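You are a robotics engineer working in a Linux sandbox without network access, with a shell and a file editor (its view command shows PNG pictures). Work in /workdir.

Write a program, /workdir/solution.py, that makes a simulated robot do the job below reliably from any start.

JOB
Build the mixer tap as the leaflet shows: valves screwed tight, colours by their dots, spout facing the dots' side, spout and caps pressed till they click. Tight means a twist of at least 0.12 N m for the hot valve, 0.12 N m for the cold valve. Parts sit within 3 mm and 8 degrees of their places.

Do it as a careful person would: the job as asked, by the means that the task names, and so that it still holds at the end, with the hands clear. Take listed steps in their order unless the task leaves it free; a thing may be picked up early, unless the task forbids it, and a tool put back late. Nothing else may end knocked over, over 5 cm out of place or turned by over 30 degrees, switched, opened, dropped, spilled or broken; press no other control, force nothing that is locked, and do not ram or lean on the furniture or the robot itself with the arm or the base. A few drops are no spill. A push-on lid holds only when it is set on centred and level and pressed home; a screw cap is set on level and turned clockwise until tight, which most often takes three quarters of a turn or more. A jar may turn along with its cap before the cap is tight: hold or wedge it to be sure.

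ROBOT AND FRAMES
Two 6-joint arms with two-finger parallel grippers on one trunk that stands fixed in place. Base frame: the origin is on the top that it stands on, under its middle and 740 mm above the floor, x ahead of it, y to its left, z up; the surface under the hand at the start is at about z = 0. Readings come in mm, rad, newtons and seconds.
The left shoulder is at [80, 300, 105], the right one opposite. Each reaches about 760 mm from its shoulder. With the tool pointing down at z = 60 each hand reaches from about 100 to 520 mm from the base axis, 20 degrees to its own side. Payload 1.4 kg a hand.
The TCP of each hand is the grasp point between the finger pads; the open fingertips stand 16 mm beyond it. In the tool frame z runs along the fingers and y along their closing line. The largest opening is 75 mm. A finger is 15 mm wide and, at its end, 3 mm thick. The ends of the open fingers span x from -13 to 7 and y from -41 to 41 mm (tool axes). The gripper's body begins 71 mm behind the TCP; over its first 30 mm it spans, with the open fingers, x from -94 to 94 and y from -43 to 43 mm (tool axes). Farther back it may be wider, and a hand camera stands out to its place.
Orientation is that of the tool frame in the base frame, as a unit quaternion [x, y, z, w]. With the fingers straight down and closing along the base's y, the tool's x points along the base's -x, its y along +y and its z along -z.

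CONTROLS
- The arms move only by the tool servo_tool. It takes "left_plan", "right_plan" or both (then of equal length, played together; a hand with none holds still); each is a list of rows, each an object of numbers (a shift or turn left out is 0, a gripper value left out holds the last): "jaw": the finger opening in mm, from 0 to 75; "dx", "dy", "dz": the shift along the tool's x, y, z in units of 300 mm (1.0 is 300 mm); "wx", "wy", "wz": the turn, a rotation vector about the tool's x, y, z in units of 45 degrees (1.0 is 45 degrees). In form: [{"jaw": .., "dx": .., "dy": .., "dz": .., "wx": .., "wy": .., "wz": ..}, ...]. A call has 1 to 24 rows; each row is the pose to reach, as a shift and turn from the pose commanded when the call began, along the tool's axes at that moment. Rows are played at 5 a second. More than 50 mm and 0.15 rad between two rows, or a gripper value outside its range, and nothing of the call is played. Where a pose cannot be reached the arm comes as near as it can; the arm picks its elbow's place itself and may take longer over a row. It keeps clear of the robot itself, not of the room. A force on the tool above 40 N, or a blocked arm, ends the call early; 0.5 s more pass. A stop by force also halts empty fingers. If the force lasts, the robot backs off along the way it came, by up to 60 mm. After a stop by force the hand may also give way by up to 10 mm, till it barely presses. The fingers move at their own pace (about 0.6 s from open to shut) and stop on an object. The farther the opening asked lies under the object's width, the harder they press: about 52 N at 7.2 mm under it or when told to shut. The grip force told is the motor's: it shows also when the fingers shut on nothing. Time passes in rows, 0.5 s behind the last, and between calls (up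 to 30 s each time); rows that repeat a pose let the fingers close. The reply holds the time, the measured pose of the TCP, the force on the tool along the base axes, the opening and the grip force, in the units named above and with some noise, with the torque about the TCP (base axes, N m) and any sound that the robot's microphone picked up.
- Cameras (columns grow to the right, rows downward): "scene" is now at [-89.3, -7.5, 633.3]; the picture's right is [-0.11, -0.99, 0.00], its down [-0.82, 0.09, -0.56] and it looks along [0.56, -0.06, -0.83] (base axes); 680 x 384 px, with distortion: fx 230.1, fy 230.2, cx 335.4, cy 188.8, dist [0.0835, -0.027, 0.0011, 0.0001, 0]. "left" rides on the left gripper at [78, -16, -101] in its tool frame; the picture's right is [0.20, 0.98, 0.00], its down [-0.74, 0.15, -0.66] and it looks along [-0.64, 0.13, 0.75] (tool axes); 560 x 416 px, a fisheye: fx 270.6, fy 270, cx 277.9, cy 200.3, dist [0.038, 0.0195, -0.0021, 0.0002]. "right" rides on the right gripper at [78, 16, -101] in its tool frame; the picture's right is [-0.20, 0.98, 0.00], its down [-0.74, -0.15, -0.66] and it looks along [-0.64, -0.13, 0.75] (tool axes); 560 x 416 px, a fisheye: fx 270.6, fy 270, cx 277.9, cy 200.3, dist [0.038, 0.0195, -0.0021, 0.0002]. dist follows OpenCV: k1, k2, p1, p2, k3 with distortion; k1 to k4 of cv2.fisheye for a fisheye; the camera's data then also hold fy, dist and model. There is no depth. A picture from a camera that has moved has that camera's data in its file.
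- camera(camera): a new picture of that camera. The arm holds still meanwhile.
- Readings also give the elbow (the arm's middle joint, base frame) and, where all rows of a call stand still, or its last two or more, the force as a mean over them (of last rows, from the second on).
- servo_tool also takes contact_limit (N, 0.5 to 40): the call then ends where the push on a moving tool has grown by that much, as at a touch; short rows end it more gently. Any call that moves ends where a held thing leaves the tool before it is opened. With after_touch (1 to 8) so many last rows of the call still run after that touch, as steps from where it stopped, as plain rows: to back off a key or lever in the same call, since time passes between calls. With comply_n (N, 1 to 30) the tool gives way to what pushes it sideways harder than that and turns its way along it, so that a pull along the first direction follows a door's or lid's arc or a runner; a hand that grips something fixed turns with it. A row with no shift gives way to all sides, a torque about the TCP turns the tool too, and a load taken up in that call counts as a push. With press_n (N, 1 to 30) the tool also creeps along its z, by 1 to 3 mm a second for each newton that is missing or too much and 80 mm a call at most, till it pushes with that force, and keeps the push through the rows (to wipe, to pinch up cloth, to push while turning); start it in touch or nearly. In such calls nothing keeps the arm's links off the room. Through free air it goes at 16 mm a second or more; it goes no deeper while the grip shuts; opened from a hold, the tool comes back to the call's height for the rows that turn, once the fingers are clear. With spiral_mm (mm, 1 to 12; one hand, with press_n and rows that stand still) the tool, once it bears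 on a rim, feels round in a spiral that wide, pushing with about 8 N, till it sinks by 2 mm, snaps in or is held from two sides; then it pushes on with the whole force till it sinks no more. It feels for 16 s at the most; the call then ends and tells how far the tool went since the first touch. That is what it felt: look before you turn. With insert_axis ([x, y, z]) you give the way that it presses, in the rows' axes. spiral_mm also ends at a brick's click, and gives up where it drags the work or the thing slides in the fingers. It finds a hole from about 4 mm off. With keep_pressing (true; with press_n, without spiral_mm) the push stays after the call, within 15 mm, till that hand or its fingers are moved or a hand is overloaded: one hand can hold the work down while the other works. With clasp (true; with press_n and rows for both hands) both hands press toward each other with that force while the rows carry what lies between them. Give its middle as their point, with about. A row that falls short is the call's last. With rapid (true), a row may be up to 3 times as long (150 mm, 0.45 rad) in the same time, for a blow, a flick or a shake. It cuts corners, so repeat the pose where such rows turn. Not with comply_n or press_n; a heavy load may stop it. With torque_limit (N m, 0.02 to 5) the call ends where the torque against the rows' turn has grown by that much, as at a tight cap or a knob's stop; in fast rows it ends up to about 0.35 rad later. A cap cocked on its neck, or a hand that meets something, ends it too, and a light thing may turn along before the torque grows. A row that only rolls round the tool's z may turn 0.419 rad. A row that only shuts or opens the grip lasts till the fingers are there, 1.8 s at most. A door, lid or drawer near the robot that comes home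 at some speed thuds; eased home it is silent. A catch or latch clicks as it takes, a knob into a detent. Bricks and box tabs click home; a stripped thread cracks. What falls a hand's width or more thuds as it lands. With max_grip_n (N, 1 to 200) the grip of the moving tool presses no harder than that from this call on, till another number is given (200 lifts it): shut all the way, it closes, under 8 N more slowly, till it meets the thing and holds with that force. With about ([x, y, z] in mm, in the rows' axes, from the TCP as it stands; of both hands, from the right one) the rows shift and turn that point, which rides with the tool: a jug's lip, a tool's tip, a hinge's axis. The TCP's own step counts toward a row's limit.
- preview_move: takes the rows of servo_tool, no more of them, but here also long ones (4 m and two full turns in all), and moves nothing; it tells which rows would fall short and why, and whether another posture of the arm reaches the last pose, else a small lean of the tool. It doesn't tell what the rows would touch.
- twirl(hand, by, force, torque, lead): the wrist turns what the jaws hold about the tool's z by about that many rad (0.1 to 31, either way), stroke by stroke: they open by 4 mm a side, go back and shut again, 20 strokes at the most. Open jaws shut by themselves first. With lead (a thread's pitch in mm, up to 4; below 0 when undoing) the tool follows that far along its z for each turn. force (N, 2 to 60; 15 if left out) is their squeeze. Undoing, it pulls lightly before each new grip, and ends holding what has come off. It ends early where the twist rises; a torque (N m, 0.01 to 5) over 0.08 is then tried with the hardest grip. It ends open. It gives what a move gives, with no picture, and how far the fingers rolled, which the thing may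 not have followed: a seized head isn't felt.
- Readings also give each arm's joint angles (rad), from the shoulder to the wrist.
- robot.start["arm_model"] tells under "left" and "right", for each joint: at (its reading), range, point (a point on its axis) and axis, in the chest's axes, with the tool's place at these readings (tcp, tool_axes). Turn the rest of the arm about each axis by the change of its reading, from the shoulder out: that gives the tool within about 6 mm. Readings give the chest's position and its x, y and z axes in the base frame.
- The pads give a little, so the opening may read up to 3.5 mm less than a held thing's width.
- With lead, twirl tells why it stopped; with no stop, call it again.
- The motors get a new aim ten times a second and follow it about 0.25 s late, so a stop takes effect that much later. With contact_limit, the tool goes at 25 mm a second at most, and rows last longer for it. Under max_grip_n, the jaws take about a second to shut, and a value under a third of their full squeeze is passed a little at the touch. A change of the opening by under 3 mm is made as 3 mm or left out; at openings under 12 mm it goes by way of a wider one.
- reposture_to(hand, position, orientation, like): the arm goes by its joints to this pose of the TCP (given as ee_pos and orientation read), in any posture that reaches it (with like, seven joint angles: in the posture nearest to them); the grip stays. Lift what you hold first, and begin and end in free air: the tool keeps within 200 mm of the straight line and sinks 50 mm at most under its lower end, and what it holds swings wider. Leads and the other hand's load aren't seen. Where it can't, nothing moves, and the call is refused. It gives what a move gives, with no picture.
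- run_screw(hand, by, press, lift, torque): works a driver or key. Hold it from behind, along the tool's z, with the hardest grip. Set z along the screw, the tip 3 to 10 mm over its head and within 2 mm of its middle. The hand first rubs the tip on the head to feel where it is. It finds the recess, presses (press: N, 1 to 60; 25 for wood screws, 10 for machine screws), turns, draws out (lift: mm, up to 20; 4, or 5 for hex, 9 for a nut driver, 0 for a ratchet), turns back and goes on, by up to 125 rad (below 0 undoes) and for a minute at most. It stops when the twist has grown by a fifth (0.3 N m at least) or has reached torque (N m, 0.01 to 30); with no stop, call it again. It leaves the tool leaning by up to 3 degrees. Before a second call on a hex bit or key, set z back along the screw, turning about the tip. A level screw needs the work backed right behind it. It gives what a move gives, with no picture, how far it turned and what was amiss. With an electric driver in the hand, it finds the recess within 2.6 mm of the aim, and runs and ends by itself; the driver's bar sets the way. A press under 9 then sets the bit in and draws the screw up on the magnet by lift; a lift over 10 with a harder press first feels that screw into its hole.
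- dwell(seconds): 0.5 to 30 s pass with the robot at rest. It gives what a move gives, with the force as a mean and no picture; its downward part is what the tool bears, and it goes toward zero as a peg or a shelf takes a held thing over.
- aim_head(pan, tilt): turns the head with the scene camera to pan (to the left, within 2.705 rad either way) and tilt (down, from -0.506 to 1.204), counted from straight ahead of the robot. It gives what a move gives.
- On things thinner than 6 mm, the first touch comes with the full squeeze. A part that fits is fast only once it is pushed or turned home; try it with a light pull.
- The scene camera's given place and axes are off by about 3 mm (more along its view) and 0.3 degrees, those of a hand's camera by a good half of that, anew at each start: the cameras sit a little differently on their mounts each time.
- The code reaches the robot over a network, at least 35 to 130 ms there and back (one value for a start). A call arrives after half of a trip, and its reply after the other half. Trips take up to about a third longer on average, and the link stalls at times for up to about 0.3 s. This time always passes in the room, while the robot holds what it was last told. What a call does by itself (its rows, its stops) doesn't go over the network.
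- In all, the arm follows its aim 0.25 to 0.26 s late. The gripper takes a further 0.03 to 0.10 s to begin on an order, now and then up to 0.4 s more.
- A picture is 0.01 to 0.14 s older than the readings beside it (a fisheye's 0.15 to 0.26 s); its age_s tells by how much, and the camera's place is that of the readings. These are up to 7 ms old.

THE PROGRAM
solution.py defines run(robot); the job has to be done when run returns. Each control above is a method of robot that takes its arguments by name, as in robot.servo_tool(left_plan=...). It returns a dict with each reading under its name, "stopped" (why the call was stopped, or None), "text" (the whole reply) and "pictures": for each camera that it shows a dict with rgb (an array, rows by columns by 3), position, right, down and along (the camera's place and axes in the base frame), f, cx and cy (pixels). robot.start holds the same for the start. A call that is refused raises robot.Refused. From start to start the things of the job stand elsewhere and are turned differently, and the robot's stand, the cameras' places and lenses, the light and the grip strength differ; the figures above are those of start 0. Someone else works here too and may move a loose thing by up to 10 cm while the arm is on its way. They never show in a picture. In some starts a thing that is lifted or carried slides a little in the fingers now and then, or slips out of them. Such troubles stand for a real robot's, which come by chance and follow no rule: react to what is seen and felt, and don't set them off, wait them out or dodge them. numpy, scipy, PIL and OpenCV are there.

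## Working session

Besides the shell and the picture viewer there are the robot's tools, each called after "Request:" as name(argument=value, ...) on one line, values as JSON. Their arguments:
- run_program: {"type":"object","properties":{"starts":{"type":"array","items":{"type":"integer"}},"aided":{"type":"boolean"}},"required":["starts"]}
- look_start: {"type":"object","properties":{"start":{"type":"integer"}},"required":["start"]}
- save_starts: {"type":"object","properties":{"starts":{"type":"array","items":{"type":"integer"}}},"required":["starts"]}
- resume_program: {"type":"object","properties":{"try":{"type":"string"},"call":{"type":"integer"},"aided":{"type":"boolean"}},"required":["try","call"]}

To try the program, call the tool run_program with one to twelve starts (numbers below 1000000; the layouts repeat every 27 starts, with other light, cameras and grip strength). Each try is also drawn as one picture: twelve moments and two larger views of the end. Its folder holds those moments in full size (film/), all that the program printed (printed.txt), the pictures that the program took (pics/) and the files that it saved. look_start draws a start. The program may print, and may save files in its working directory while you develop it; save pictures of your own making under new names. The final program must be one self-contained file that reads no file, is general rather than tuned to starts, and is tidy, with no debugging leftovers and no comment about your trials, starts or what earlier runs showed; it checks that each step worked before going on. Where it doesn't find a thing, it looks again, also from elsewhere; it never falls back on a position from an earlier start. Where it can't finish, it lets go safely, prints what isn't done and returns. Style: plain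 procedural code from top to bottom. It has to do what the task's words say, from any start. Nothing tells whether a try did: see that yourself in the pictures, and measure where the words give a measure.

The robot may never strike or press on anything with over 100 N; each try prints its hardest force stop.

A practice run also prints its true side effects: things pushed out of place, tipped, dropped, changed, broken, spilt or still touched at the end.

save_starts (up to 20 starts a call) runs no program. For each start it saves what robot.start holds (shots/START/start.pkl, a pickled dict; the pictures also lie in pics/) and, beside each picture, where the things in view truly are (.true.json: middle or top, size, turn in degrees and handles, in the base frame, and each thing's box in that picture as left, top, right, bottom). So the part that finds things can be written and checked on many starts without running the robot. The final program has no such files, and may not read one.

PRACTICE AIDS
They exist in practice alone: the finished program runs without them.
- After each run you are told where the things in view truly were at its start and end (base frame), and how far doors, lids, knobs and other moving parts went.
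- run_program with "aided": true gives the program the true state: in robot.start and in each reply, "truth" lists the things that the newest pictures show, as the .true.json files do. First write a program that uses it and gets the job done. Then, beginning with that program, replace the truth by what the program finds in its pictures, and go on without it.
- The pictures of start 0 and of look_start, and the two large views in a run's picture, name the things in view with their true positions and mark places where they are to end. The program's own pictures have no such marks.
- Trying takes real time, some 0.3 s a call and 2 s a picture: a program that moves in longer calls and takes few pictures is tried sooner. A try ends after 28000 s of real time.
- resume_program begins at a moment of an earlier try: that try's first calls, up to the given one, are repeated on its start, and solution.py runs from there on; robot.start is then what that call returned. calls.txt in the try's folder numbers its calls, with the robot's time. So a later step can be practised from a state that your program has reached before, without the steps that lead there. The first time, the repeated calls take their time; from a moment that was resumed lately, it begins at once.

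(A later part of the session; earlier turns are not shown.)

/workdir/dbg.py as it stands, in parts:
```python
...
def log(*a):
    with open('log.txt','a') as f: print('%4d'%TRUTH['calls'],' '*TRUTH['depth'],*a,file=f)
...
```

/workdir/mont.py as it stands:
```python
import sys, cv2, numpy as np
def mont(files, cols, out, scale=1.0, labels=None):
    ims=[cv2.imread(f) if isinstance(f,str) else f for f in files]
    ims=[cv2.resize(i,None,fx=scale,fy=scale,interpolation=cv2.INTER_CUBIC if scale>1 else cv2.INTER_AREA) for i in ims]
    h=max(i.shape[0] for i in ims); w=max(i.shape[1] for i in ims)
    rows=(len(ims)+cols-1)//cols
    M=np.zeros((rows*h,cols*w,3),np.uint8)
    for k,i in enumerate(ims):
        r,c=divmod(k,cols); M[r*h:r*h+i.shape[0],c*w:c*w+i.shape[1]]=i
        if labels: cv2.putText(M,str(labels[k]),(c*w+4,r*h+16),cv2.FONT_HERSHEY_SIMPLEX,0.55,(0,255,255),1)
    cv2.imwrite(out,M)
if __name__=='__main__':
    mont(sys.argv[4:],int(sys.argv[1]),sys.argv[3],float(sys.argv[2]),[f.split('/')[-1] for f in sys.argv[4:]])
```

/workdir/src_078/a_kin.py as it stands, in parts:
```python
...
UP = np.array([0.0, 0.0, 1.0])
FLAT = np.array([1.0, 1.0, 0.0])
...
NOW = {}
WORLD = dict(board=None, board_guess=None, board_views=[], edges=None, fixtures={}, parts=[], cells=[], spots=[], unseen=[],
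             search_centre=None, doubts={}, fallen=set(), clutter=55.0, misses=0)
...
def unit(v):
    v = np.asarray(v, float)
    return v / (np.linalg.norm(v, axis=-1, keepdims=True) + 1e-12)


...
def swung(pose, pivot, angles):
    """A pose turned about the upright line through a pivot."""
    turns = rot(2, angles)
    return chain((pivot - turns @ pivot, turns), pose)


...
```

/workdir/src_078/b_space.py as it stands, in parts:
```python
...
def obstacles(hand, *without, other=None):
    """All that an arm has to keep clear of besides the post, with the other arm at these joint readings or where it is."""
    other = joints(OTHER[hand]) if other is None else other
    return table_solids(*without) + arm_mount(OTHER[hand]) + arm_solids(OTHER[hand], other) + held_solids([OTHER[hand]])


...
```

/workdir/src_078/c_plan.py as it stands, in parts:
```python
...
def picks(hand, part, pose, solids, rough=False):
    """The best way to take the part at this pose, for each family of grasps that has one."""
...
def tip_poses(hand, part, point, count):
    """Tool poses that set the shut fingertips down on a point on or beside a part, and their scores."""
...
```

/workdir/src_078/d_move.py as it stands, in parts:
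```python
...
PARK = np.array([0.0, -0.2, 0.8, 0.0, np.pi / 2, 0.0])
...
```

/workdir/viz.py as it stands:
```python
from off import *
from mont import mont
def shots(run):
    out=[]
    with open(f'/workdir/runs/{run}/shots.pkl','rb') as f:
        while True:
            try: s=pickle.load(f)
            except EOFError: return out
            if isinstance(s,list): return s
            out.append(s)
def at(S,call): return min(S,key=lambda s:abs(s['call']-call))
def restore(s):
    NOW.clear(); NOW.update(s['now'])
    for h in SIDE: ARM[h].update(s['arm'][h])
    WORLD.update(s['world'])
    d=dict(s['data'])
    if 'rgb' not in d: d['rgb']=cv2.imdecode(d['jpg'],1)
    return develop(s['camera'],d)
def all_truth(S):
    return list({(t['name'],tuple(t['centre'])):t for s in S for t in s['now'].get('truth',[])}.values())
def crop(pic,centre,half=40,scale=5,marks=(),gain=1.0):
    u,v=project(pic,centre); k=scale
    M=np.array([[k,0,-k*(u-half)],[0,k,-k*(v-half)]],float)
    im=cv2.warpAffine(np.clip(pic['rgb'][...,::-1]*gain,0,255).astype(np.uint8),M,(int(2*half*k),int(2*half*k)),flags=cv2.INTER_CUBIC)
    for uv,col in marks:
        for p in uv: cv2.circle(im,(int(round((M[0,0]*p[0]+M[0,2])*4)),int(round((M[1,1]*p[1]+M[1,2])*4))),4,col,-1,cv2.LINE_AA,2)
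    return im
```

View /workdir/runs/078_start168/film.png

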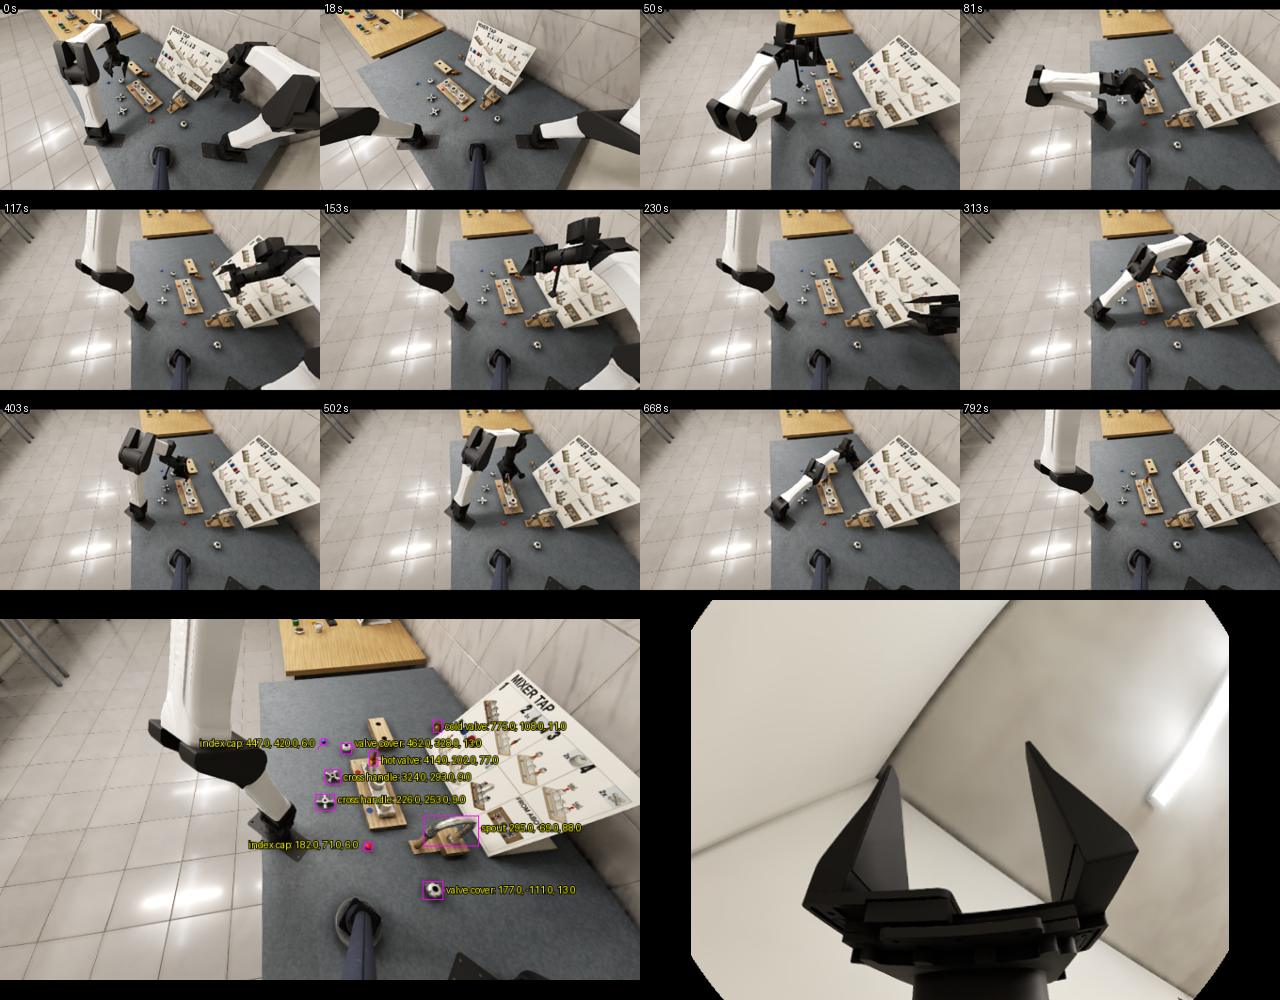

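```bash
cd /workdir; for f in $(grep -l "drag s" runs/07*/log.txt runs/06*/log.txt); do echo $f $(grep -c "^ *[0-9]* *drag .*plan" $f) $(grep -c "pick_up -> False" $f); done | head -60; grep -h "plan_for \[[a-z]* valve \[7" runs/07*/log.txt | cut -c1-220 | head -60
```

```text
runs/073_start116/log.txt 2 2
runs/073_start118/log.txt 8 0
runs/073_start121/log.txt 1 0
runs/073_start124/log.txt 1 1
runs/073_start126/log.txt 1 2
runs/074_start135/log.txt 2 4
runs/074_start138/log.txt 1 1
runs/075_start139/log.txt 1 3
runs/075_start141/log.txt 1 1
runs/075_start143/log.txt 2 0
runs/075_start145/log.txt 16 3
runs/075_start148/log.txt 2 1
runs/076_start151/log.txt 1 1
runs/076_start153/log.txt 2 2
runs/078_start162/log.txt 3 2
runs/078_start165/log.txt 1 1
runs/078_start167/log.txt 1 0
runs/078_start168/log.txt 4 3
runs/078_start170/log.txt 1 3
runs/078_start172/log.txt 8 0
runs/062_start91/log.txt 5 0
runs/062_start94/log.txt 1 0
runs/062_start97/log.txt 3 1
runs/062_start99/log.txt 2 2
runs/064_start103/log.txt 1 1
 201   plan_for [cold valve [751.  155.5  14.3] t97] cold -> [cold valve [751.  155.5  14.3] t97, plan left drag s7.5 g4.7 tool [689.1 127.5  14. ] lean 46 y_z -0.67 shift [ 17.6 -16.5   0. ]] 
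 222   plan_for [cold valve [749.8 159.8  14.2] t97] cold -> [cold valve [749.8 159.8  14.2] t97, plan left w34 j50 s-4.2 tool [730.3 149.6  28.3] lean 54 spot [636.9 167.   15.9]] 
 212   plan_for [cold valve [748.6 155.4  14.5] t97] cold -> [cold valve [748.6 155.4  14.5] t97, plan left drag s7.5 g4.7 tool [685.7 124.   13.3] lean 45 y_z -0.71 shift [ 17.9 -16.3   0. ]] 
 230   plan_for [cold valve [745.4 161.4  14.7] t97] cold -> [cold valve [745.4 161.4  14.7] t97, plan left w46 j62 s-3.5 tool [723.7 145.2  25.4] lean 51 spot [632.1 163.   15.9]] 
 246   plan_for [cold valve [746.  117.3  15. ] t97] cold -> [cold valve [746.  117.3  15. ] t97, plan left drag s-0.9 g0.9 tool [759.  115.7  29.7] lean 68 y_z -0.93 shift [-77.3  20.7   0. ]] 
 266   plan_for [cold valve [747.9 124.   14.7] t97] cold -> [cold valve [747.9 124.   14.7] t97, plan left drag s0.1 g1.3 tool [762.5 122.9  30.7] lean 68 y_z -0.87 shift [-69.3  40.    0. ]] 
 282   plan_for [cold valve [739.7 110.1  14.6] t97] cold -> [cold valve [739.7 110.1  14.6] t97, plan left drag s0.2 g1.3 tool [756.4 118.4  31.5] lean 64 y_z -0.86 shift [-69.3  40.    0. ]] 
 300   plan_for [cold valve [743.  101.8  15.2] t97] cold -> [None, None] 
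 302   plan_for [cold valve [741.9 102.3  15.1] t97] cold -> [None, None] 
 304   plan_for [cold valve [746.1 104.7  14.8] t97] cold -> [None, None] 
 307   plan_for [cold valve [740.6 103.   16. ] t97] cold -> [None, None] 
 312   plan_for [cold valve [742.3 105.5  15. ] t97] cold -> [None, None] 
 315   plan_for [cold valve [741.2 102.8  15.4] t97] cold -> [None, None] 
 317   plan_for [cold valve [741.5 104.7  15.6] t97] cold -> [None, None] 
 319   plan_for [cold valve [741.  106.6  15.9] t98] cold -> [None, None] 
 321   plan_for [cold valve [742.7 101.8  16. ] t97] cold -> [None, None] 
```

```bash
cd /workdir; for s in 6 33 60 87 114 141; do for d in runs/*_start$s; do [ -f $d/log.txt ] || continue; echo "== $d"; awk '/mount valve cold$/{p=1} p&&/plan_for|pick_up ->|grip |put_down ->|mount ->/{print} /mount cover/{p=0}' $d/log.txt | cut -c1-200 | head -14; done; done | tail -90
```

```text
== runs/031_start6
== runs/041_start6
 181   plan_for [cold valve [742.6 159.5  16.2] t98] cold -> [cold valve [742.6 159.5  16.2] t98, plan left w46 j62 s-3.1 tool [717.9 148.4  26.8] lean 51 spot [632.3 195.9  15.9]] 
 192   pick_up -> False 
 195   plan_for [cold valve [753.4 153.8  15.4] t98] cold -> [cold valve [753.4 153.8  15.4] t98, plan left drag s7.6 g4.7 tool [690.2 116.8  14.5] lean 43 y_z -0.67 shift [ 17.9 -16.2   0. ]] 
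 211   plan_for [cold valve [750.  157.6  15.3] t97] cold -> [cold valve [750.  157.6  15.3] t97, plan left w46 j62 s-3.2 tool [727.9 141.9  25.9] lean 51 spot [664.6 236.3  15.9]] 
 220    grip 46.4 at [727.  141.9  25.3] F [ 5.5 -1.5  2.3] w 46.4
 222    grip 46.4 at [724.5 141.9  41.1] F [-5.2  1.3 -0.8] w 46.4
 223   pick_up -> True 
 225    grip 46.4 at [639.5 233.3  54.9] F [-4.2 -0.1 -0.6] w 46.4
 232   put_down -> True 
 235   plan_for [cold valve [666.1 234.8  15.2] t97] cold -> [cold valve [666.1 234.8  15.2] t97, plan left w24 j42 s-1.4 tool [634.6 215.6  16.7] lean 46] 
 245   pick_up -> False 
 247   plan_for [cold valve [667.9 235.1  14.6] t97] cold -> [cold valve [667.9 235.1  14.6] t97, plan left w24 j42 s-1.6 tool [636.6 216.3  17.4] lean 40] 
 258   pick_up -> False 
 260   plan_for [cold valve [666.9 232.7  15.5] t98] cold -> [cold valve [666.9 232.7  15.5] t98, plan left w24 j33 s-2.9 tool [635.  215.4  16.1] lean 48] 
== runs/043_start6
 203   plan_for [cold valve [753.9 153.3  15. ] t97] cold -> [cold valve [753.9 153.3  15. ] t97, plan left drag s7.6 g4.7 tool [690.2 119.   14.2] lean 42 y_z -0.68 shift [ 17.6 -16.5   0. ]] 
 222   plan_for [cold valve [751.1 159.6  15.2] t98] cold -> [cold valve [751.1 159.6  15.2] t98, plan left w34 j50 s-3.6 tool [731.5 149.3  29.2] lean 54 spot [664.4 236.6  15.9]] 
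 232    grip 34.2 at [733.5 149.1  32. ] F [-2.7  1.4  0. ] w 34.2
 234    grip 34.2 at [731.4 149.1  46.3] F [-6.   0.6 -0.7] w 34.2
 235   pick_up -> True 
 237    grip 34.2 at [641.6 236.6  59. ] F [ 1.8  0.  -0.2] w 34.2
 245   put_down -> True 
 248   plan_for [cold valve [655.1 241.8  15.5] t98] cold -> [cold valve [655.1 241.8  15.5] t98, plan left w24 j42 s-1.4 tool [629.8 214.9  16.6] lean 46] 
 258   pick_up -> False 
 261   plan_for [cold valve [656.1 243.   14.6] t98] cold -> [cold valve [656.1 243.   14.6] t98, plan left w24 j42 s-1.5 tool [630.9 215.7  17. ] lean 43] 
 272   pick_up -> False 
 274   plan_for [cold valve [654.4 240.7  15.1] t97] cold -> [cold valve [654.4 240.7  15.1] t97, plan left w24 j42 s-1.5 tool [629.1 214.4  17.1] lean 43] 
 283   pick_up -> False 
 285   plan_for [cold valve [655.  243.6  15.7] t98] cold -> [cold valve [655.  243.6  15.7] t98, plan left w24 j42 s-2.2 tool [630.7 217.9  17.7] lean 37] 
== runs/052_start6
 181   plan_for [cold valve [753.6 155.7  14.6] t97] cold -> [cold valve [753.6 155.7  14.6] t97, plan left drag s7.5 g4.7 tool [690.9 118.2  15.7] lean 40 y_z -0.62 shift [ 17.8 -16.3   0. ]] 
 200   plan_for [cold valve [747.9 158.6  14.1] t97] cold -> [cold valve [747.9 158.6  14.1] t97, plan left w46 j62 s-3.4 tool [727.3 141.   24.9] lean 51 spot [667.3 232.   15.9]] 
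 210    grip 47.1 at [728.  140.6  25.3] F [-6.3  0.8  0.4] w 47.1
 212    grip 47.1 at [725.1 142.2  38. ] F [-0.7  0.1 -1.3] w 47.1
 213   pick_up -> True 
 215    grip 47.1 at [639.1 233.9  57.1] F [ 1.8 -0.2 -0.4] w 47.1
 222   put_down -> True 
 224   plan_for [cold valve [662.9 234.8  15.5] t98] cold -> [cold valve [662.9 234.8  15.5] t98, plan left w24 j42 s-1.6 tool [630.7 216.9  16.6] lean 46] 
 234   pick_up -> False 
 236   plan_for [cold valve [663.3 236.3  15.8] t98] cold -> [cold valve [663.3 236.3  15.8] t98, plan left w46 j62 s-3.0 tool [641.7 228.3  24.6] lean 42 spot [543.1 353.1  15.9]] 
 247    grip 47.1 at [641.7 229.1  24. ] F [ 4.1 -0.2  2.7] w 47.1
 249    grip 47.1 at [641.3 229.2  41. ] F [-4.8 -0.6 -1.3] w 47.1
 250   pick_up -> True 
 252    grip 47.1 at [532.5 333.1  54.1] F [-2.2 -0.6 -1.3] w 47.1
== runs/058_start87
 242   plan_for [cold valve [740.8 160.2  15.7] t98] cold -> [cold valve [740.8 160.2  15.7] t98, plan left drag s7.8 g4.9 tool [684.3 125.4  14.7] lean 45 y_z -0.58 shift [ 19.6 -14.1   0. ]] 
 261   plan_for [cold valve [750.3 159.5  14.7] t97] cold -> [cold valve [750.3 159.5  14.7] t97, plan left drag s7.2 g4.6 tool [703.5 116.7  13.6] lean 52 y_z -0.64 shift [22.3 -9.3  0. ]] 
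 278   plan_for [cold valve [745.  166.   15.7] t98] cold -> [cold valve [745.  166.   15.7] t98, plan left drag s1.5 g1.3 tool [738.9 144.6  34.8] lean 58 y_z -0.55 shift [-69.3  40.    0. ]] 
 294   plan_for [cold valve [740.2 171.2  15.1] t97] cold -> [cold valve [740.2 171.2  15.1] t97, plan left w46 j62 s-3.6 tool [734.  152.1  21.2] lean 53 spot [594.3 134.   15.9]] 
 303    grip 47.0 at [735.6 151.5  22.6] F [-7.4  0.7  1.4] w 47.0
 305    grip 47.0 at [732.  150.8  36.2] F [-4.8  1.  -0.6] w 47.0
 306   pick_up -> True 
 308    grip 47.0 at [575.7 136.8  51. ] F [ 4.   0.2 -0.2] w 47.0
 315   put_down -> True 
 318   plan_for [cold valve [594.2 127.1  14.9] t97] cold -> [cold valve [594.2 127.1  14.9] t97, plan left w24 j42 s-1.5 tool [558.9 115.3  16.6] lean 46] 
 326    grip 23.5 at [559.8 114.5  16.9] F [-2.7  1.3  0.5] w 23.5
 328    grip 23.5 at [559.7 114.7  31.6] F [ 0.3  0.  -1.4] w 23.5
 329   pick_up -> True 
 332     grip 23.5 at [303.   92.8 108.9] F [-0.7  1.   0. ] w 23.5
== runs/075_start141
 201   plan_for [cold valve [751.  155.5  14.3] t97] cold -> [cold valve [751.  155.5  14.3] t97, plan left drag s7.5 g4.7 tool [689.1 127.5  14. ] lean 46 y_z -0.67 shift [ 17.6 -16.5   0. ]] 
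 222   plan_for [cold valve [749.8 159.8  14.2] t97] cold -> [cold valve [749.8 159.8  14.2] t97, plan left w34 j50 s-4.2 tool [730.3 149.6  28.3] lean 54 spot [636.9 167.   15.9]] 
 232    grip 14.0 at [732.6 148.7  30.3] F [-1.9 -0.2  0.5] w 14.0
 234    grip 14.0 at [729.1 150.1  42.6] F [-4.9  0.7  0. ] w 14.0
 235   pick_up -> True 
 237    grip 14.0 at [617.2 171.9  58.2] F [ 2.9 -0.1 -0.7] w 14.0
 245   put_down -> True 
 248   plan_for [cold valve [649.1 162.4  15.1] t98] cold -> [cold valve [649.1 162.4  15.1] t98, plan left w24 j42 s-1.5 tool [617.7 142.8  16.6] lean 46] 
 258    grip 23.8 at [619.1 143.2  16.2] F [ 4.5 -1.8  0.9] w 23.8
 260    grip 23.8 at [618.4 144.6  31.4] F [ 2.7 -1.3 -0.3] w 23.8
 261   pick_up -> True 
 264     grip 23.8 at [303.7  93.1 107.4] F [ 0.1 -0.2 -0.3] w 23.8
 280     grip 23.8 at [303.4  90.7  83.9] F [ 0.2 -2.4  0.9] w 23.8
 331  mount -> True 
```

```bash
cd /workdir; cat src/d_move.py; sed -n 1,175p src/a_kin.py
```

```text
# ------------------------------------------------------------------ moving

PARK = np.array([0.0, -0.2, 0.8, 0.0, np.pi / 2, 0.0])


def call(name, **arguments):
    try:
        reply = getattr(NOW["robot"], name)(**arguments)
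    except NOW["robot"].Refused as refusal:
        reply = dict(stopped="refused", text=str(refusal))
    NOW.update(reply)
    NOW["clicked"] = NOW.get("clicked") or "snap" in reply["text"] or "click" in reply["text"]
    return reply


def send(hand, readings, jaw=None, fresh=False, **options):
    """Plays poses given as the motors would read them. True if no row was stopped or fell short.

    In free air a fresh start from the measured pose takes out the droop; in touch the command is followed on.
    The fingers move only once they are clear of where they began."""
    arm, start = ARM[hand], read_pose(hand)
    if fresh or arm["aim"] is None:
        arm["aim"] = start
    for first in range(0, len(readings), 24):
        rows = []
        for k, pose in enumerate(readings[first:first + 24], first):
            shift, R = chain(inverse(arm["aim"]), pose)
            values = np.r_[shift / 300, turn_vector(R) / (np.pi / 4)]
            rows.append(dict(zip(("dx", "dy", "dz", "wx", "wy", "wz"), values.tolist())))
            if jaw is not None and (length(pose[0] - start[0]) > 70 or k > len(readings) - 4):
                rows[-1]["jaw"] = float(np.clip(jaw, 0, 75))
        reply = call("servo_tool", **{hand + "_plan": rows}, **options)
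        if reply["stopped"] or "out of reach" in reply["text"] or "leant on" in reply["text"]:
            arm["aim"] = None
            return False
        arm["aim"] = pose
    return True


def as_read(hand, pose):
    return forward(hand, joints_for(hand, pose)[0])[0]


def between(a, b, step, hold):
    """Poses on the straight way from a to b, with b repeated."""
    vector = turn_vector(a[1].T @ b[1])
    count = int(max(length(b[0] - a[0]) / step, length(vector) / 0.1)) + 1
    shares = np.r_[np.arange(1, count + 1) / count, np.ones(hold)]
    return [(a[0] + t * (b[0] - a[0]), a[1] @ turn(t * vector)) for t in shares]


def slide(hand, pose, step=12.0, fresh=False):
    """Takes the real tool to a pose in a straight line."""
    start = read_pose(hand) if fresh or ARM[hand]["aim"] is None else ARM[hand]["aim"]
    return send(hand, between(start, as_read(hand, pose), step, 2), fresh=fresh)


def nudge(hand, shift, step=4.0):
    """Shifts the commanded pose, whatever the tool bears on."""
    start = ARM[hand]["aim"] or read_pose(hand)
    return send(hand, between(start, shifted(start, shift), step, 1))


def bear_down(hand, force, shift):
    """Keeps up a downward push while the tool slowly makes this shift."""
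    start = ARM[hand]["aim"] or read_pose(hand)
    rows = [shifted(start, share * shift) for share in np.arange(1, 9) / 8]
    return send(hand, rows, press_n=force, insert_axis=(read_pose(hand)[1].T @ -UP).tolist())


def settle(hand, pose, within=0.5):
    """Moves to a near pose in free air, and again while the soft joints leave the tool off it."""
    for _ in range(3):
        if not slide(hand, pose, fresh=True):
            return False
        if length(tool_pose(hand)[0] - pose[0]) < within:
            break
    return True


def follow(hand, corners, jaw=None):
    readings = []
    for a, b in zip(corners, corners[1:]):
        for count in range(1, 400):
            P, R = forward(hand, a + np.linspace(0, 1, count + 1)[:, None] * (b - a))[0]
            if length(np.diff(P, axis=0)).max() < 32 and length(turn_vector(R[:-1].transpose(0, 2, 1) @ R[1:])).max() < 0.11:
                break
        readings += list(zip(P[1:], R[1:])) + [(P[-1], R[-1])]
    return send(hand, readings + readings[-1:], jaw, fresh=True)


def back_out(hand, load):
    """Shifts a hand that is in a tight place in the direction that gives it the most room."""
    tool, solids = tool_pose(hand), obstacles(hand)
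    now = clearance(hand, joints(hand), opening(hand), solids, load, 0.02)[0]
    shifts = np.linspace(6, 48, 8)[:, None, None] * unit(RANDOM.normal(0.5 * UP, 1, (300, 3)))
    q, room = joints_for(hand, (tool[0] + shifts.reshape(-1, 3), np.tile(tool[1], (shifts.size // 3, 1, 1))))
    gaps = clearance(hand, q, opening(hand), solids, load, 0.02).reshape(8, -1, 2)
    good = (gaps > np.minimum(now - 1.5, 3)).all((0, 2)) & (room.reshape(8, -1) > 0.01).all(0) & (gaps[-1, :, 1] > now[1] + 3)
    if now.min() < 15 and good.any():
        slide(hand, shifted(tool, shifts[-1, np.where(good, gaps[-1].min(1), -99).argmax()]), step=8, fresh=True)


def travel(hand, goal, jaw=None):
    """Takes the arm to these joint readings by a way that is clear of everything. False if it didn't get there."""
    arm = ARM[hand]
    held = arm["held"]
    load = held and load_balls(held["kind"], held["in_hand"])
    margin, slack = (20, 0.02) if arm["calibrated"] else (35, 0.08)
    for share in (1.8, 1, 0.9, 0.5):
        path = plan_path(hand, joints(hand), goal, max(jaw or 0, opening(hand)), obstacles(hand), load, margin * share, slack)
        if not path and share == 1:
            back_out(hand, load)
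        if path and follow(hand, path, jaw):
            return True
        if path and "out of reach" not in NOW["text"]:
            return False
        if path:
            gaps = [length((joint_line(a, b) - joints(hand)) * LEVERS).min() for a, b in zip(path, path[1:])]
            follow(hand, [joints(hand), path[np.argmin(gaps)]])
    arm["barred"].append(goal)
    return False


def reach(hand, pose, jaw=None):
    q, room = joints_for(hand, pose)
    if room <= 0:
        ARM[hand]["barred"].append(q)
    return room > 0 and travel(hand, q, jaw)


def set_jaw(hand, jaw, force=200):
    call("servo_tool", **{hand + "_plan": [{"jaw": float(np.clip(jaw, 0, 75))}] * 3}, max_grip_n=force)
    return opening(hand)


def is_parked(hand):
    return length((joints(hand) - PARK) * LEVERS) < 40


def park(hand):
    return is_parked(hand) or travel(hand, PARK)


def raise_arm(hand):
    """Stands the arm upright over its foot. It keeps within the room it takes up at the start, so this needs no map."""
    start = joints(hand)
    lifted = np.r_[start[0], PARK[1:3], start[3:]]
    follow(hand, [start, lifted, np.r_[start[0], PARK[1:]], PARK])


"""Builds the mixer tap: valves, covers, cross handles, caps, spout. Lengths in mm, angles in rad."""
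import cv2
import numpy as np
from scipy.optimize import least_squares
from scipy.spatial.transform import Rotation

UP = np.array([0.0, 0.0, 1.0])
FLAT = np.array([1.0, 1.0, 0.0])
SIDE = {"left": 1.0, "right": -1.0}
OTHER = {"left": "right", "right": "left"}

# Per hand: calibration, commanded pose, camera mount, the part it holds and postures it could not get to.
ARM = {hand: dict(fix=np.zeros(15), calibrated=False, aim=None, mount=None, held=None, barred=[]) for hand in SIDE}
# The robot, its newest readings, and what is known of the table.
NOW = {}
WORLD = dict(board=None, board_guess=None, board_views=[], edges=None, fixtures={}, parts=[], cells=[], spots=[], unseen=[],
             search_centre=None, doubts={}, fallen=set(), clutter=55.0, misses=0)


# ------------------------------------------------------------------ geometry

def unit(v):
    v = np.asarray(v, float)
    return v / (np.linalg.norm(v, axis=-1, keepdims=True) + 1e-12)


def length(v):
    return np.linalg.norm(v, axis=-1)


def rot(axis, angle):
    """Rotation matrices about a coordinate axis."""
    angle = np.asarray(angle, float)
    i, j = (axis + 1) % 3, (axis + 2) % 3
    R = np.zeros(angle.shape + (3, 3))
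    R[..., axis, axis] = 1
    R[..., i, i] = R[..., j, j] = np.cos(angle)
    R[..., j, i] = np.sin(angle)
    R[..., i, j] = -np.sin(angle)
    return R


def turn(vector):
    return Rotation.from_rotvec(vector).as_matrix()


def turn_vector(R):
    return Rotation.from_matrix(R).as_rotvec()


def turn_onto(a, b):
    """The shortest rotation that takes direction a onto direction b."""
    axis = np.cross(unit(a), unit(b))
    return turn(unit(axis + 1e-9) * np.arctan2(length(axis), unit(a) @ unit(b)))


def yaw_of(R):
    return np.arctan2(R[1, 0] - R[0, 1], R[0, 0] + R[1, 1])


def tilt_of(R):
    return np.arccos(np.clip(R[2, 2], -1, 1))


def tool_axes(yaw, pitch):
    """Fingers down, then leaned toward the heading yaw by pitch; they close across that heading."""
    return rot(2, yaw) @ rot(1, -np.asarray(pitch)) @ np.diag([-1.0, 1.0, -1.0])


def chain(a, b):
    """Poses are (position, axes). Returns pose b, given in the frame of pose a, in a's outer frame."""
    return a[0] + (a[1] @ b[0][..., None])[..., 0], a[1] @ b[1]


def inverse(a):
    R = np.swapaxes(a[1], -1, -2)
    return -(R @ a[0][..., None])[..., 0], R


def shifted(pose, shift):
    return pose[0] + shift, pose[1]


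def swung(pose, pivot, angles):
    """A pose turned about the upright line through a pivot."""
    turns = rot(2, angles)
    return chain((pivot - turns @ pivot, turns), pose)


# ------------------------------------------------------------------ arm kinematics

UPPER, FORE, FORE_BEND, WRIST, HAND, CRANK = 264.0, 252.24, 0.2402, 73.9, 166.4, 43.8
JOINT_LOW = np.array([-2.583, -1.536, 0.035, -1.536, 0.035, -2.059])
JOINT_HIGH = np.array([3.019, 2.059, 3.054, 1.536, 3.107, 2.059])
HOME = np.array([0.0, 0.43, 1.27, np.pi - 1.7, np.pi / 2, 0.0])


def arm_foot(hand):
    return np.array([60.0, 300.0 * SIDE[hand], 0.0])


def forward(hand, q):
    """The tool pose as the motors read it, and the points along the arm."""
    s = SIDE[hand]
    swing = rot(2, -s * q[..., 0])
    shoulder = arm_foot(hand) + 105 * UP + 20 * swing[..., 0]
    elbow = shoulder + UPPER * (swing @ rot(1, q[..., 1]))[..., 2]
    wrist = elbow + FORE * (swing @ rot(1, q[..., 1] + q[..., 2] - FORE_BEND))[..., 2]
    link = swing @ rot(1, q[..., 1] + q[..., 2] + q[..., 3])
    knuckle = wrist + WRIST * link[..., 2]
    R = link @ rot(0, -s * (q[..., 4] - np.pi / 2)) @ rot(2, -s * q[..., 5])
    return (knuckle + HAND * R[..., 2] + CRANK * R[..., 0], R), (shoulder, elbow, wrist, knuckle, link)


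def backward(hand, pose):
    """Joint angles for a pose, and how far the elbow is from being stretched out."""
    s = SIDE[hand]
    p, R = pose
    c = p - HAND * R[..., 2] - CRANK * R[..., 0] - arm_foot(hand) - 105 * UP
    swing = np.arctan2(c[..., 1], c[..., 0])
    M = rot(2, -swing) @ R
    pitch = np.arctan2(M[..., 0, 2], M[..., 2, 2]) % (2 * np.pi)
    out = np.hypot(c[..., 0], c[..., 1]) - 20 - WRIST * np.sin(pitch)
    high = c[..., 2] - WRIST * np.cos(pitch)
    cosine = (out ** 2 + high ** 2 - UPPER ** 2 - FORE ** 2) / (2 * UPPER * FORE)
    bend = np.arccos(np.clip(cosine, -1, 1))
    lift = np.arctan2(out, high) - np.arctan2(FORE * np.sin(bend), UPPER + FORE * np.cos(bend))
    q = [-s * swing, lift, bend + FORE_BEND, pitch - lift - bend - FORE_BEND,
         np.pi / 2 + s * np.arcsin(np.clip(M[..., 1, 2], -1, 1)), -s * np.arctan2(M[..., 1, 0], M[..., 1, 1])]
    return np.stack(q, -1), np.where(cosine > 1, 1 - cosine, bend / 2) - 0.04


def true_pose(hand, q, fix=None):
    """Where the tool really is at these joint readings. fix: joint offsets, arm shift, camera shift and turn."""
    fix = ARM[hand]["fix"] if fix is None else fix
    return shifted(forward(hand, q + fix[:6])[0], fix[6:9])


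def joints_for(hand, pose):
    """Joint readings that put the real tool at a pose, and the room left to the nearest limit."""
    fix = ARM[hand]["fix"]
    real, slack = backward(hand, shifted(pose, -fix[6:9]))
    q = real - fix[:6]
    return q, np.minimum(joint_room(hand, q), slack)


def joint_room(hand, q):
    real = q + ARM[hand]["fix"][:6]
    room = np.minimum(np.minimum(q, real) - JOINT_LOW, JOINT_HIGH - np.maximum(q, real)).min(-1) - 0.01
    return np.minimum(room, (q[..., 2] - FORE_BEND) / 2 - 0.04)


def true_camera(hand, q, fix=None):
    fix = ARM[hand]["fix"] if fix is None else fix
    return chain(chain(true_pose(hand, q, fix), ARM[hand]["mount"]), (fix[9:12], turn(fix[12:15])))


def read_pose(hand):
    return np.array(NOW[hand + "_ee_pos"], float), Rotation.from_quat(NOW[hand + "_orientation"]).as_matrix()


def joints(hand):
    """The joint readings, reckoned from the tool's pose where that agrees, since it is read more finely."""
    q, coarse = backward(hand, read_pose(hand))[0], np.delete(NOW[hand + "_joint angles"], 2)
    return q if np.abs(q - coarse).max() < 0.1 else coarse


def tool_pose(hand):
    return true_pose(hand, joints(hand))


def opening(hand):
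    return NOW[hand + "_grip_width"]
```

```bash
cd /workdir; cat off.py; cat > q42.py <<'E'
from viz import *
S=shots('078_start168')
for c in (212,230,246,300):
    s=at(S,c); pic=restore(s)
    part=[p for p in WORLD['parts'] if p['kind']=='valve' and p['side']=='cold'][0]
    print(c,s['call'],part['pose'][0],part['pose'][1][:,2].round(2),[ (t['centre'],t['yaw'],t['tilt']) for t in NOW.get('truth',[]) if t['name']=='cold valve'])
s=at(S,212); restore(s)
part=[p for p in WORLD['parts'] if p['kind']=='valve' and p['side']=='cold'][0]
foot,axes=part['pose']; pivot=(foot+22*axes[:,2])*FLAT; along=unit(axes[:,2]*FLAT)
for a in (-125,-100,-75,-50,-25,0,25,50,75,100):
    pose=swung(part['pose'],pivot,np.radians(a))
    P=picks('left',part,pose,obstacles('left',part,other=PARK),True)
    behind = -np.sign(a) * np.cross(UP, along)
    (p,R),sc=tip_poses('left',part,pivot+39*along+14*behind+1.5*UP,8000)
    print(a,(pose[1][:,2]).round(2),[(int(k['width']),round(k['score'],1)) for k in P[:5]],len(sc),sc[:1])
E
python3 q42.py
```

```text
import glob,json,pickle,time,sys
import numpy as np
for f in sorted(glob.glob('/workdir/'+__import__('os').environ.get('SRC','src')+'/[a-y]_*.py')): exec(compile(open(f).read(),f,'exec'))
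np.set_printoptions(precision=2,suppress=True,linewidth=170)
KINDS={'valve cover':'cover','cross handle':'handle','hot valve':'valve','cold valve':'valve','index cap':'cap','spout':'spout'}
def truth_pose(t):
    R=rot(2,np.radians(t['yaw']))@rot(1,np.radians(t['tilt'])); c=np.array(t['centre'],float); k=KINDS.get(t['name'])
    if k=='spout': return c-R@[0,-43,80.5],R
    if k is None: return c*FLAT,R
    return c-R[:,2]*{'valve':35,'cover':13,'handle':8.5,'cap':6.25}[k],R
def truth_list(i):
    T={}
    for c in ['scene','left','right']:
        for t in json.load(open(f'/workdir/shots/{i}/pics/000_{c}.true.json'))['things']: T[(t['name'],tuple(t['centre']))]=t
    return list(T.values())
def world_of(T):
    sp=[t for t in T if t['name']=='spout'][0]; B=rot(2,np.radians(sp['yaw'])); b=np.array(sp['centre'])*FLAT-B@[200,105,0]
    board=(b,B); F=dict(board=board,block=chain(board,(np.array([-250.,90,0]),np.eye(3))),stand=(truth_pose(sp)[0]*FLAT,B),wall=chain(board,(np.array([0,480.,0]),np.eye(3))))
    P=[]
    for t in T:
        if t['name']=='tap leaflet': F['leaflet']=truth_pose(t)
        else: P.append(dict(kind=KINDS[t['name']],side=t['name'].split()[0] if KINDS[t['name']]=='valve' else None,pose=truth_pose(t),seated=False))
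    return board,F,P
def load(i):
    NOW.clear(); NOW.update(pickle.load(open(f'/workdir/shots/{i}/start.pkl','rb')))
    WORLD['board'],WORLD['fixtures'],WORLD['parts']=world_of(truth_list(i))
    g=np.stack(np.meshgrid(np.arange(-420,450,50.),np.arange(-270,250,50.),0),-1).reshape(-1,3); WORLD['spots']=WORLD['board'][0]+g@WORLD['board'][1].T
212 212 [748.61 155.37  14.52] [-0.69 -0.71 -0.13] [([726.0, 131.0, 11.0], -134.0, 98)]
230 230 [740.55 160.3   14.52] [-0.32 -0.94 -0.13] [([732.0, 127.0, 12.0], -35.0, 92)]
246 246 [745.44 161.38  14.73] [-0.37 -0.92 -0.13] [([779.0, 107.0, 11.0], -18.0, 98)]
300 300 [742.32 110.67  14.78] [ 0.99 -0.03 -0.1 ] [([775.0, 108.0, 11.0], 95.0, 98)]
-125 [-0.19  0.97 -0.13] [] 25 [-1.44]
-100 [-0.58  0.8  -0.13] [] 24 [-1.47]
-75 [-0.87  0.48 -0.13] [(8, np.float64(-3.5))] 25 [-1.49]
-50 [-0.99  0.07 -0.13] [(8, np.float64(-2.5)), (8, np.float64(-3.4))] 25 [-1.44]
-25 [-0.93 -0.36 -0.13] [(8, np.float64(-2.7)), (8, np.float64(-3.5))] 25 [-1.4]
0 [-0.69 -0.71 -0.13] [] 0 []
25 [-0.32 -0.94 -0.13] [(46, np.float64(-1.3)), (34, np.float64(-1.5))] 25 [-1.23]
50 [ 0.1  -0.99 -0.13] [(46, np.float64(-1.3)), (34, np.float64(-1.5)), (34, np.float64(-1.7)), (34, np.float64(-1.7)), (34, np.float64(-1.8))] 25 [-1.25]
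75 [ 0.51 -0.85 -0.13] [] 25 [-1.35]
100 [ 0.82 -0.55 -0.13] [] 25 [-1.23]
```

```bash
cd /workdir; cat > q43.py <<'E'
import re,glob,collections
R=collections.defaultdict(list)
for f in sorted(glob.glob('runs/0[4-7]*/log.txt')):
    L=open(f).read().split('\n')
    for i,l in enumerate(L):
        m=re.match(r'\s*(\d+)\s+pick_up (hot|cold) valve \[(.*?)\] t(\d+) plan (\w+) w(\d+) j(\d+) s(\S+) tool \[(.*?)\] lean (\d+)',l)
        if m and int(m[4])>60:
            g=None
            for k in L[i+1:]:
                mm=re.search(r'grip (\S+)',k)
                if mm and g is None: g=float(mm[1])
                if 'pick_up ->' in k: ok='True' in k; break
            if g is not None: R[m[6]].append((f[5:-8],ok,g,int(m[10])))
for w in R:
    print(w,len(R[w]),sum(x[1] for x in R[w]))
    if w!='24': print('  ',[(x[0],x[1],x[2]) for x in R[w]])
E
python3 q43.py
```

```text
24 464 462
46 117 102
   [('041_start16', True, 46.8), ('041_start19', True, 34.7), ('041_start4', True, 38.1), ('041_start5', True, 46.9), ('041_start6', True, 46.4), ('043_start0', True, 13.9), ('043_start0', False, 0.0), ('043_start16', True, 46.2), ('043_start4', False, 47.0), ('044_start2', True, 47.2), ('044_start3', True, 46.4), ('044_start4', True, 46.7), ('050_start15', True, 47.4), ('050_start18', False, 0.0), ('050_start18', True, 46.9), ('050_start21', True, 35.0), ('050_start21', True, 47.3), ('050_start5', True, 46.9), ('050_start9', True, 46.9), ('051_start24', False, 0.0), ('051_start24', True, 35.2), ('051_start24', True, 35.2), ('051_start25', True, 47.0), ('051_start26', True, 34.7), ('051_start26', True, 34.3), ('051_start27', True, 14.0), ('051_start3', True, 46.4), ('051_start35', True, 46.0), ('051_start43', True, 46.5), ('051_start46', True, 34.8), ('052_start0', True, 13.9),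 ('052_start2', True, 46.8), ('052_start24', True, 35.0), ('052_start4', True, 38.1), ('052_start43', False, 38.6), ('052_start6', True, 47.1), ('052_start6', True, 47.1), ('054_start57', True, 47.0), ('054_start59', True, 47.0), ('054_start61', False, 34.5), ('054_start61', True, 34.5), ('054_start63', True, 46.9), ('054_start69', True, 47.3), ('054_start72', True, 37.7), ('054_start72', True, 47.1), ('054_start73', True, 34.3), ('054_start75', True, 34.9), ('054_start75', True, 47.2), ('057_start78', True, 35.3), ('057_start78', True, 34.7), ('057_start79', True, 47.0), ('057_start80', True, 34.7), ('057_start80', False, 0.0), ('057_start81', True, 14.0), ('057_start81', True, 46.4), ('057_start83', False, 0.0), ('057_start83', True, 46.3), ('057_start84', True, 46.8), ('058_start85', True, 46.9), ('058_start86', True, 47.2), ('058_start87', True, 47.0), ('058_start90', True, 47.1), ('062_start102', True, 35.0), ('062_start102', False, 0.0), ('062_start102', False, 0.0), ('062_start93', True, 46.4), ('062_start96', True, 47.0), ('062_start97', True, 38.8), ('062_start99', True, 34.8), ('062_start99', True, 47.4), ('071_start112', True, 38.2), ('071_start93', True, 13.9), ('072_start102', True, 46.2), ('072_start102', True, 47.2), ('072_start96', True, 35.1), ('073_start117', True, 47.3), ('073_start120', True, 34.6), ('073_start123', True, 36.4), ('073_start124', True, 34.0), ('073_start126', True, 34.6), ('073_start126', True, 47.1), ('074_start129', False, 0.0), ('074_start129', True, 46.9), ('074_start132', True, 47.1), ('074_start134', True, 34.6), ('074_start134', True, 34.6), ('074_start135', True, 46.5), ('074_start135', True, 13.9), ('074_start137', True, 47.1), ('074_start138', True, 46.9), ('075_start132', True, 35.0), ('075_start139', True, 47.2), ('075_start140',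 False, 0.0), ('075_start144', True, 47.2), ('075_start144', True, 34.6), ('075_start147', True, 13.9), ('076_start150', True, 35.1), ('076_start151', True, 34.2), ('076_start153', True, 47.0), ('076_start153', True, 46.9), ('076_start154', True, 34.6), ('076_start156', True, 34.8), ('076_start156', True, 47.1), ('076_start159', True, 34.2), ('076_start160', True, 47.3), ('078_start161', True, 35.0), ('078_start161', True, 34.8), ('078_start162', False, 14.1), ('078_start164', True, 47.0), ('078_start165', True, 34.9), ('078_start166', True, 38.2), ('078_start167', True, 46.9), ('078_start167', True, 46.8), ('078_start168', False, 0.0), ('078_start168', True, 38.6), ('078_start168', False, 0.0), ('078_start171', True, 47.0)]
34 8 8
   [('041_start5', True, 35.0), ('043_start6', True, 34.2), ('050_start5', True, 35.1), ('054_start59', True, 34.6), ('057_start79', True, 13.8), ('058_start86', True, 35.0), ('075_start140', True, 34.8), ('075_start141', True, 14.0)]
18 4 4
   [('044_start12', True, 16.8), ('052_start12', True, 16.8), ('062_start100', True, 16.8), ('074_start127', True, 16.7)]
8 8 8
   [('050_start14', True, 6.6), ('050_start18', True, 6.8), ('050_start20', True, 11.4), ('054_start68', True, 6.6), ('054_start74', True, 11.5), ('062_start101', True, 11.6), ('074_start128', True, 11.5), ('076_start155', True, 6.5)]
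```

```bash
cd /workdir; for r in 075_start145 078_start172 078_start162; do echo == $r; grep -E "plan_for|mount " runs/$r/log.txt | grep -B1 -A2 "drag s" | sed -e 's/plan_for \[.*\] -> //' | cut -c1-200; done
```

```text
== 075_start145
 485  mount handle cold
 485   plan_for [ handle [ 151.2 -246.4   -0.3] t0] cold -> [ handle [ 151.2 -246.4   -0.3] t0, plan left drag s2.7 g1.6 tool [ 151.8 -240.6   31.9] lean 26 y_z -0.38 shift [ 43.5 -11.6   0. ]] 
 488   plan_for [ handle [ 161.6 -256.8    0.1] t0] cold -> [ handle [ 161.6 -256.8    0.1] t0, plan left drag s2.3 g1.4 tool [ 163.1 -250.4   32. ] lean 29 y_z -0.42 shift [ 39.  -22.5   0. ]] 
 515   plan_for [ handle [ 149.6 -247.4   -0.4] t1] cold -> [ handle [ 149.6 -247.4   -0.4] t1, plan left drag s2.8 g1.8 tool [ 151.6 -240.9   31.5] lean 31 y_z -0.42 shift [ 69.3 -40.    0. ]] 
 520   plan_for [ handle [ 165.2 -263.5    0.4] t1] cold -> [ handle [ 165.2 -263.5    0.4] t1, plan right drag s2.6 g1.5 tool [ 162.8 -262.3   33.3] lean 1 y_z 0.02 shift [45.  0.  0.]] 
 525   plan_for [ handle [ 152.7 -250.1   -4.6] t1] cold -> [ handle [ 152.7 -250.1   -4.6] t1, plan left drag s2.9 g1.7 tool [ 154.3 -244.3   27.6] lean 27 y_z -0.37 shift [ 43.5 -11.6   0. ]] 
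 530   plan_for [ handle [ 163.8 -261.1   -1.5] t1] cold -> [ handle [ 163.8 -261.1   -1.5] t1, plan right drag s2.6 g1.5 tool [ 161.1 -259.3   31.5] lean 0 y_z 0.00 shift [ 43.5 -11.6   0. ]] 
 535   plan_for [ handle [ 151.5 -248.8   -1.9] t1] cold -> [ handle [ 151.5 -248.8   -1.9] t1, plan left drag s2.9 g1.7 tool [ 152.3 -243.2   30.4] lean 24 y_z -0.35 shift [ 43.5 -11.6   0. ]] 
 540   plan_for [ handle [ 163.  -259.     0.4] t1] cold -> [ handle [ 163.  -259.     0.4] t1, plan right drag s2.5 g1.5 tool [ 160.2 -257.2   33.4] lean 0 y_z 0.00 shift [ 43.5 -11.6   0. ]] 
 545   plan_for [ handle [ 152.4 -250.    -2.9] t2] cold -> [ handle [ 152.4 -250.    -2.9] t2, plan left drag s2.9 g1.7 tool [ 153.2 -244.3   29.5] lean 25 y_z -0.34 shift [ 43.5 -11.6   0. ]] 
 550   plan_for [ handle [ 165.  -258.9   -0.3] t2] cold -> [ handle [ 165.  -258.9   -0.3] t2, plan right drag s2.7 g1.4 tool [ 162.  -257.1   32.7] lean 0 y_z 0.00 shift [ 43.5 -11.6   0. ]] 
 555   plan_for [ handle [ 151.3 -249.4   -2.1] t2] cold -> [ handle [ 151.3 -249.4   -2.1] t2, plan left drag s2.8 g1.7 tool [ 153.1 -243.3   30. ] lean 28 y_z -0.38 shift [ 43.5 -11.6   0. ]] 
 560   plan_for [ handle [ 161.5 -259.7    0.9] t2] cold -> [ handle [ 161.5 -259.7    0.9] t2, plan left drag s2.6 g1.6 tool [ 163.1 -253.2   33. ] lean 30 y_z -0.40 shift [ 43.5 -11.6   0. ]] 
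 581   plan_for [ handle [ 178.2 -265.4   -0.5] t0] cold -> [ handle [ 178.2 -265.4   -0.5] t0, plan right drag s1.9 g1.0 tool [ 175.8 -263.8   32.5] lean 0 y_z 0.00 shift [19.3  5.2  0. ]] 
 594   plan_for [ handle [ 182.2 -265.1   -0.3] t0] cold -> [ handle [ 182.2 -265.1   -0.3] t0, plan left w30 j48 s-2.7 tool [ 186.8 -260.2   17.9] lean 38] 
 599   plan_for [ handle [ 177.7 -278.4    4.4] t1] cold -> [ handle [ 177.7 -278.4    4.4] t1, plan right drag s2.2 g1.1 tool [ 175.2 -276.4   37.4] lean 0 y_z 0.01 shift [45.  0.  0.]] 
 604   plan_for [ handle [ 180.5 -263.9    1.9] t1] cold -> [ handle [ 180.5 -263.9    1.9] t1, plan left w30 j48 s-2.7 tool [ 185.2 -259.    20.1] lean 38] 
 609   plan_for [ handle [ 179.6 -277.5    4.5] t2] cold -> [ handle [ 179.6 -277.5    4.5] t2, plan left w30 j48 s-2.7 tool [ 184.9 -272.5   21.5] lean 47] 
 626   plan_for [ handle [ 160.7 -297.8   -0.5] t0] cold -> [ handle [ 160.7 -297.8   -0.5] t0, plan left drag s0.2 g1.0 tool [ 165.9 -289.4   29.7] lean 48 y_z -0.46 shift [ -0. -45.   0.]] 
 628   plan_for [ handle [ 193.3 -283.6   -0.4] t0] cold -> [ handle [ 193.3 -283.6   -0.4] t0, plan right drag s4.5 g2.5 tool [ 189.6 -282.3   32.7] lean 6 y_z 0.11 shift [80.  0.  0.]] 
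 633   plan_for [ handle [ 180.1 -262.2   -0.7] t1] cold -> [ handle [ 180.1 -262.2   -0.7] t1, plan right w30 j48 s-2.9 tool [ 177.1 -259.4   18.4] lean 9] 
 675  mount -> True 
== 078_start172
 477  mount handle cold
 477   plan_for [ handle [ 151.4 -246.    -0.2] t0] cold -> [ handle [ 151.4 -246.    -0.2] t0, plan left drag s2.6 g1.6 tool [ 152.1 -240.1   31.9] lean 27 y_z -0.39 shift [ 43.5 -11.6   0. ]] 
 480   plan_for [ handle [ 161.1 -255.2    0.2] t0] cold -> [ handle [ 161.1 -255.2    0.2] t0, plan left drag s2.2 g1.4 tool [ 162.1 -249.9   32.7] lean 29 y_z -0.28 shift [ 43.5 -11.6   0. ]] 
 498   plan_for [ handle [ 145.8 -242.1   -0.4] t0] cold -> [ handle [ 145.8 -242.1   -0.4] t0, plan left drag s3.1 g1.8 tool [ 147.4 -235.9   31.8] lean 34 y_z -0.28 shift [ 77.3 -20.7   0. ]] 
 508   plan_for [ handle [ 145.4 -242.9   -0.1] t0] cold -> [ handle [ 145.4 -242.9   -0.1] t0, plan left drag s3.0 g1.9 tool [ 146.5 -237.1   32.1] lean 28 y_z -0.37 shift [ 69.3 -40.    0. ]] 
 513   plan_for [ handle [ 157.4 -253.2   -0.1] t1] cold -> [ handle [ 157.4 -253.2   -0.1] t1, plan left drag s2.5 g1.5 tool [ 158.9 -248.5   32.6] lean 28 y_z -0.27 shift [ 43.5 -11.6   0. ]] 
 531   plan_for [ handle [ 139.3 -239.2   -0.3] t0] cold -> [ handle [ 139.3 -239.2   -0.3] t0, plan left drag s3.7 g2.2 tool [ 141.8 -232.8   31.5] lean 31 y_z -0.44 shift [ 69.3 -40.    0. ]] 
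 536   plan_for [ handle [ 147.5 -251.6    1. ] t0] cold -> [ handle [ 147.5 -251.6    1. ] t0, plan left drag s3.2 g1.9 tool [ 150.4 -246.5   33.3] lean 28 y_z -0.35 shift [45.  0.  0.]] 
 554   plan_for [ handle [ 146.2 -235.6    0. ] t0] cold -> [ handle [ 146.2 -235.6    0. ] t0, plan left drag s3.0 g1.8 tool [ 147.5 -229.5   32.3] lean 34 y_z -0.25 shift [ 69.3 -40.    0. ]] 
 581   plan_for [ handle [ 208.2 -278.9   -0.3] t0] cold -> [ handle [ 208.2 -278.9   -0.3] t0, plan right w57 j75 s-0.3 tool [ 209.3 -284.1   18.9] lean 20] 
 626  mount -> True 
== 078_start162
 366   plan_for [ handle [155.8 113.6  -0.2] t0,  handle [773.8 265.7   0. ] t0] hot -> [ handle [155.8 113.6  -0.2] t0, plan left w57 j75 s-0.2 tool [160.1 116.4  19. ] lean 19] 
 388   plan_for [ handle [775.8 268.7  -0.4] t1] hot -> [ handle [775.8 268.7  -0.4] t1, plan left drag s-0.0 g0.9 tool [763.4 274.9  25. ] lean 63 y_z -0.88 shift [-60.  103.9   0. ]] 
 393   plan_for [ handle [776.9 262.4  -0.2] t1] hot -> [ handle [776.9 262.4  -0.2] t1, plan left drag s-0.5 g1.0 tool [764.3 268.6  24.8] lean 64 y_z -0.89 shift [-60.  103.9   0. ]] 
 413   plan_for [ handle [721.9 364.2  -0.2] t0] hot -> [ handle [721.9 364.2  -0.2] t0, plan left drag s2.5 g1.6 tool [713.4 357.   30.6] lean 41 y_z -0.64 shift [-115.9   31.1    0. ]] 
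 433   plan_for [ handle [606.6 383.6  -0.6] t0] hot -> [ handle [606.6 383.6  -0.6] t0, plan left w57 j75 s-1.2 tool [599.6 385.   16.5] lean 46 spot [508.  315.4  24.7]] 
 468   plan_for [ handle [500.4 362.3  -0.4] t0] hot -> [ handle [500.4 362.3  -0.4] t0, plan left w57 j75 s-1.6 tool [499.6 367.4  18.8] lean 19 spot [400.3 360.8   0. ]] 
```

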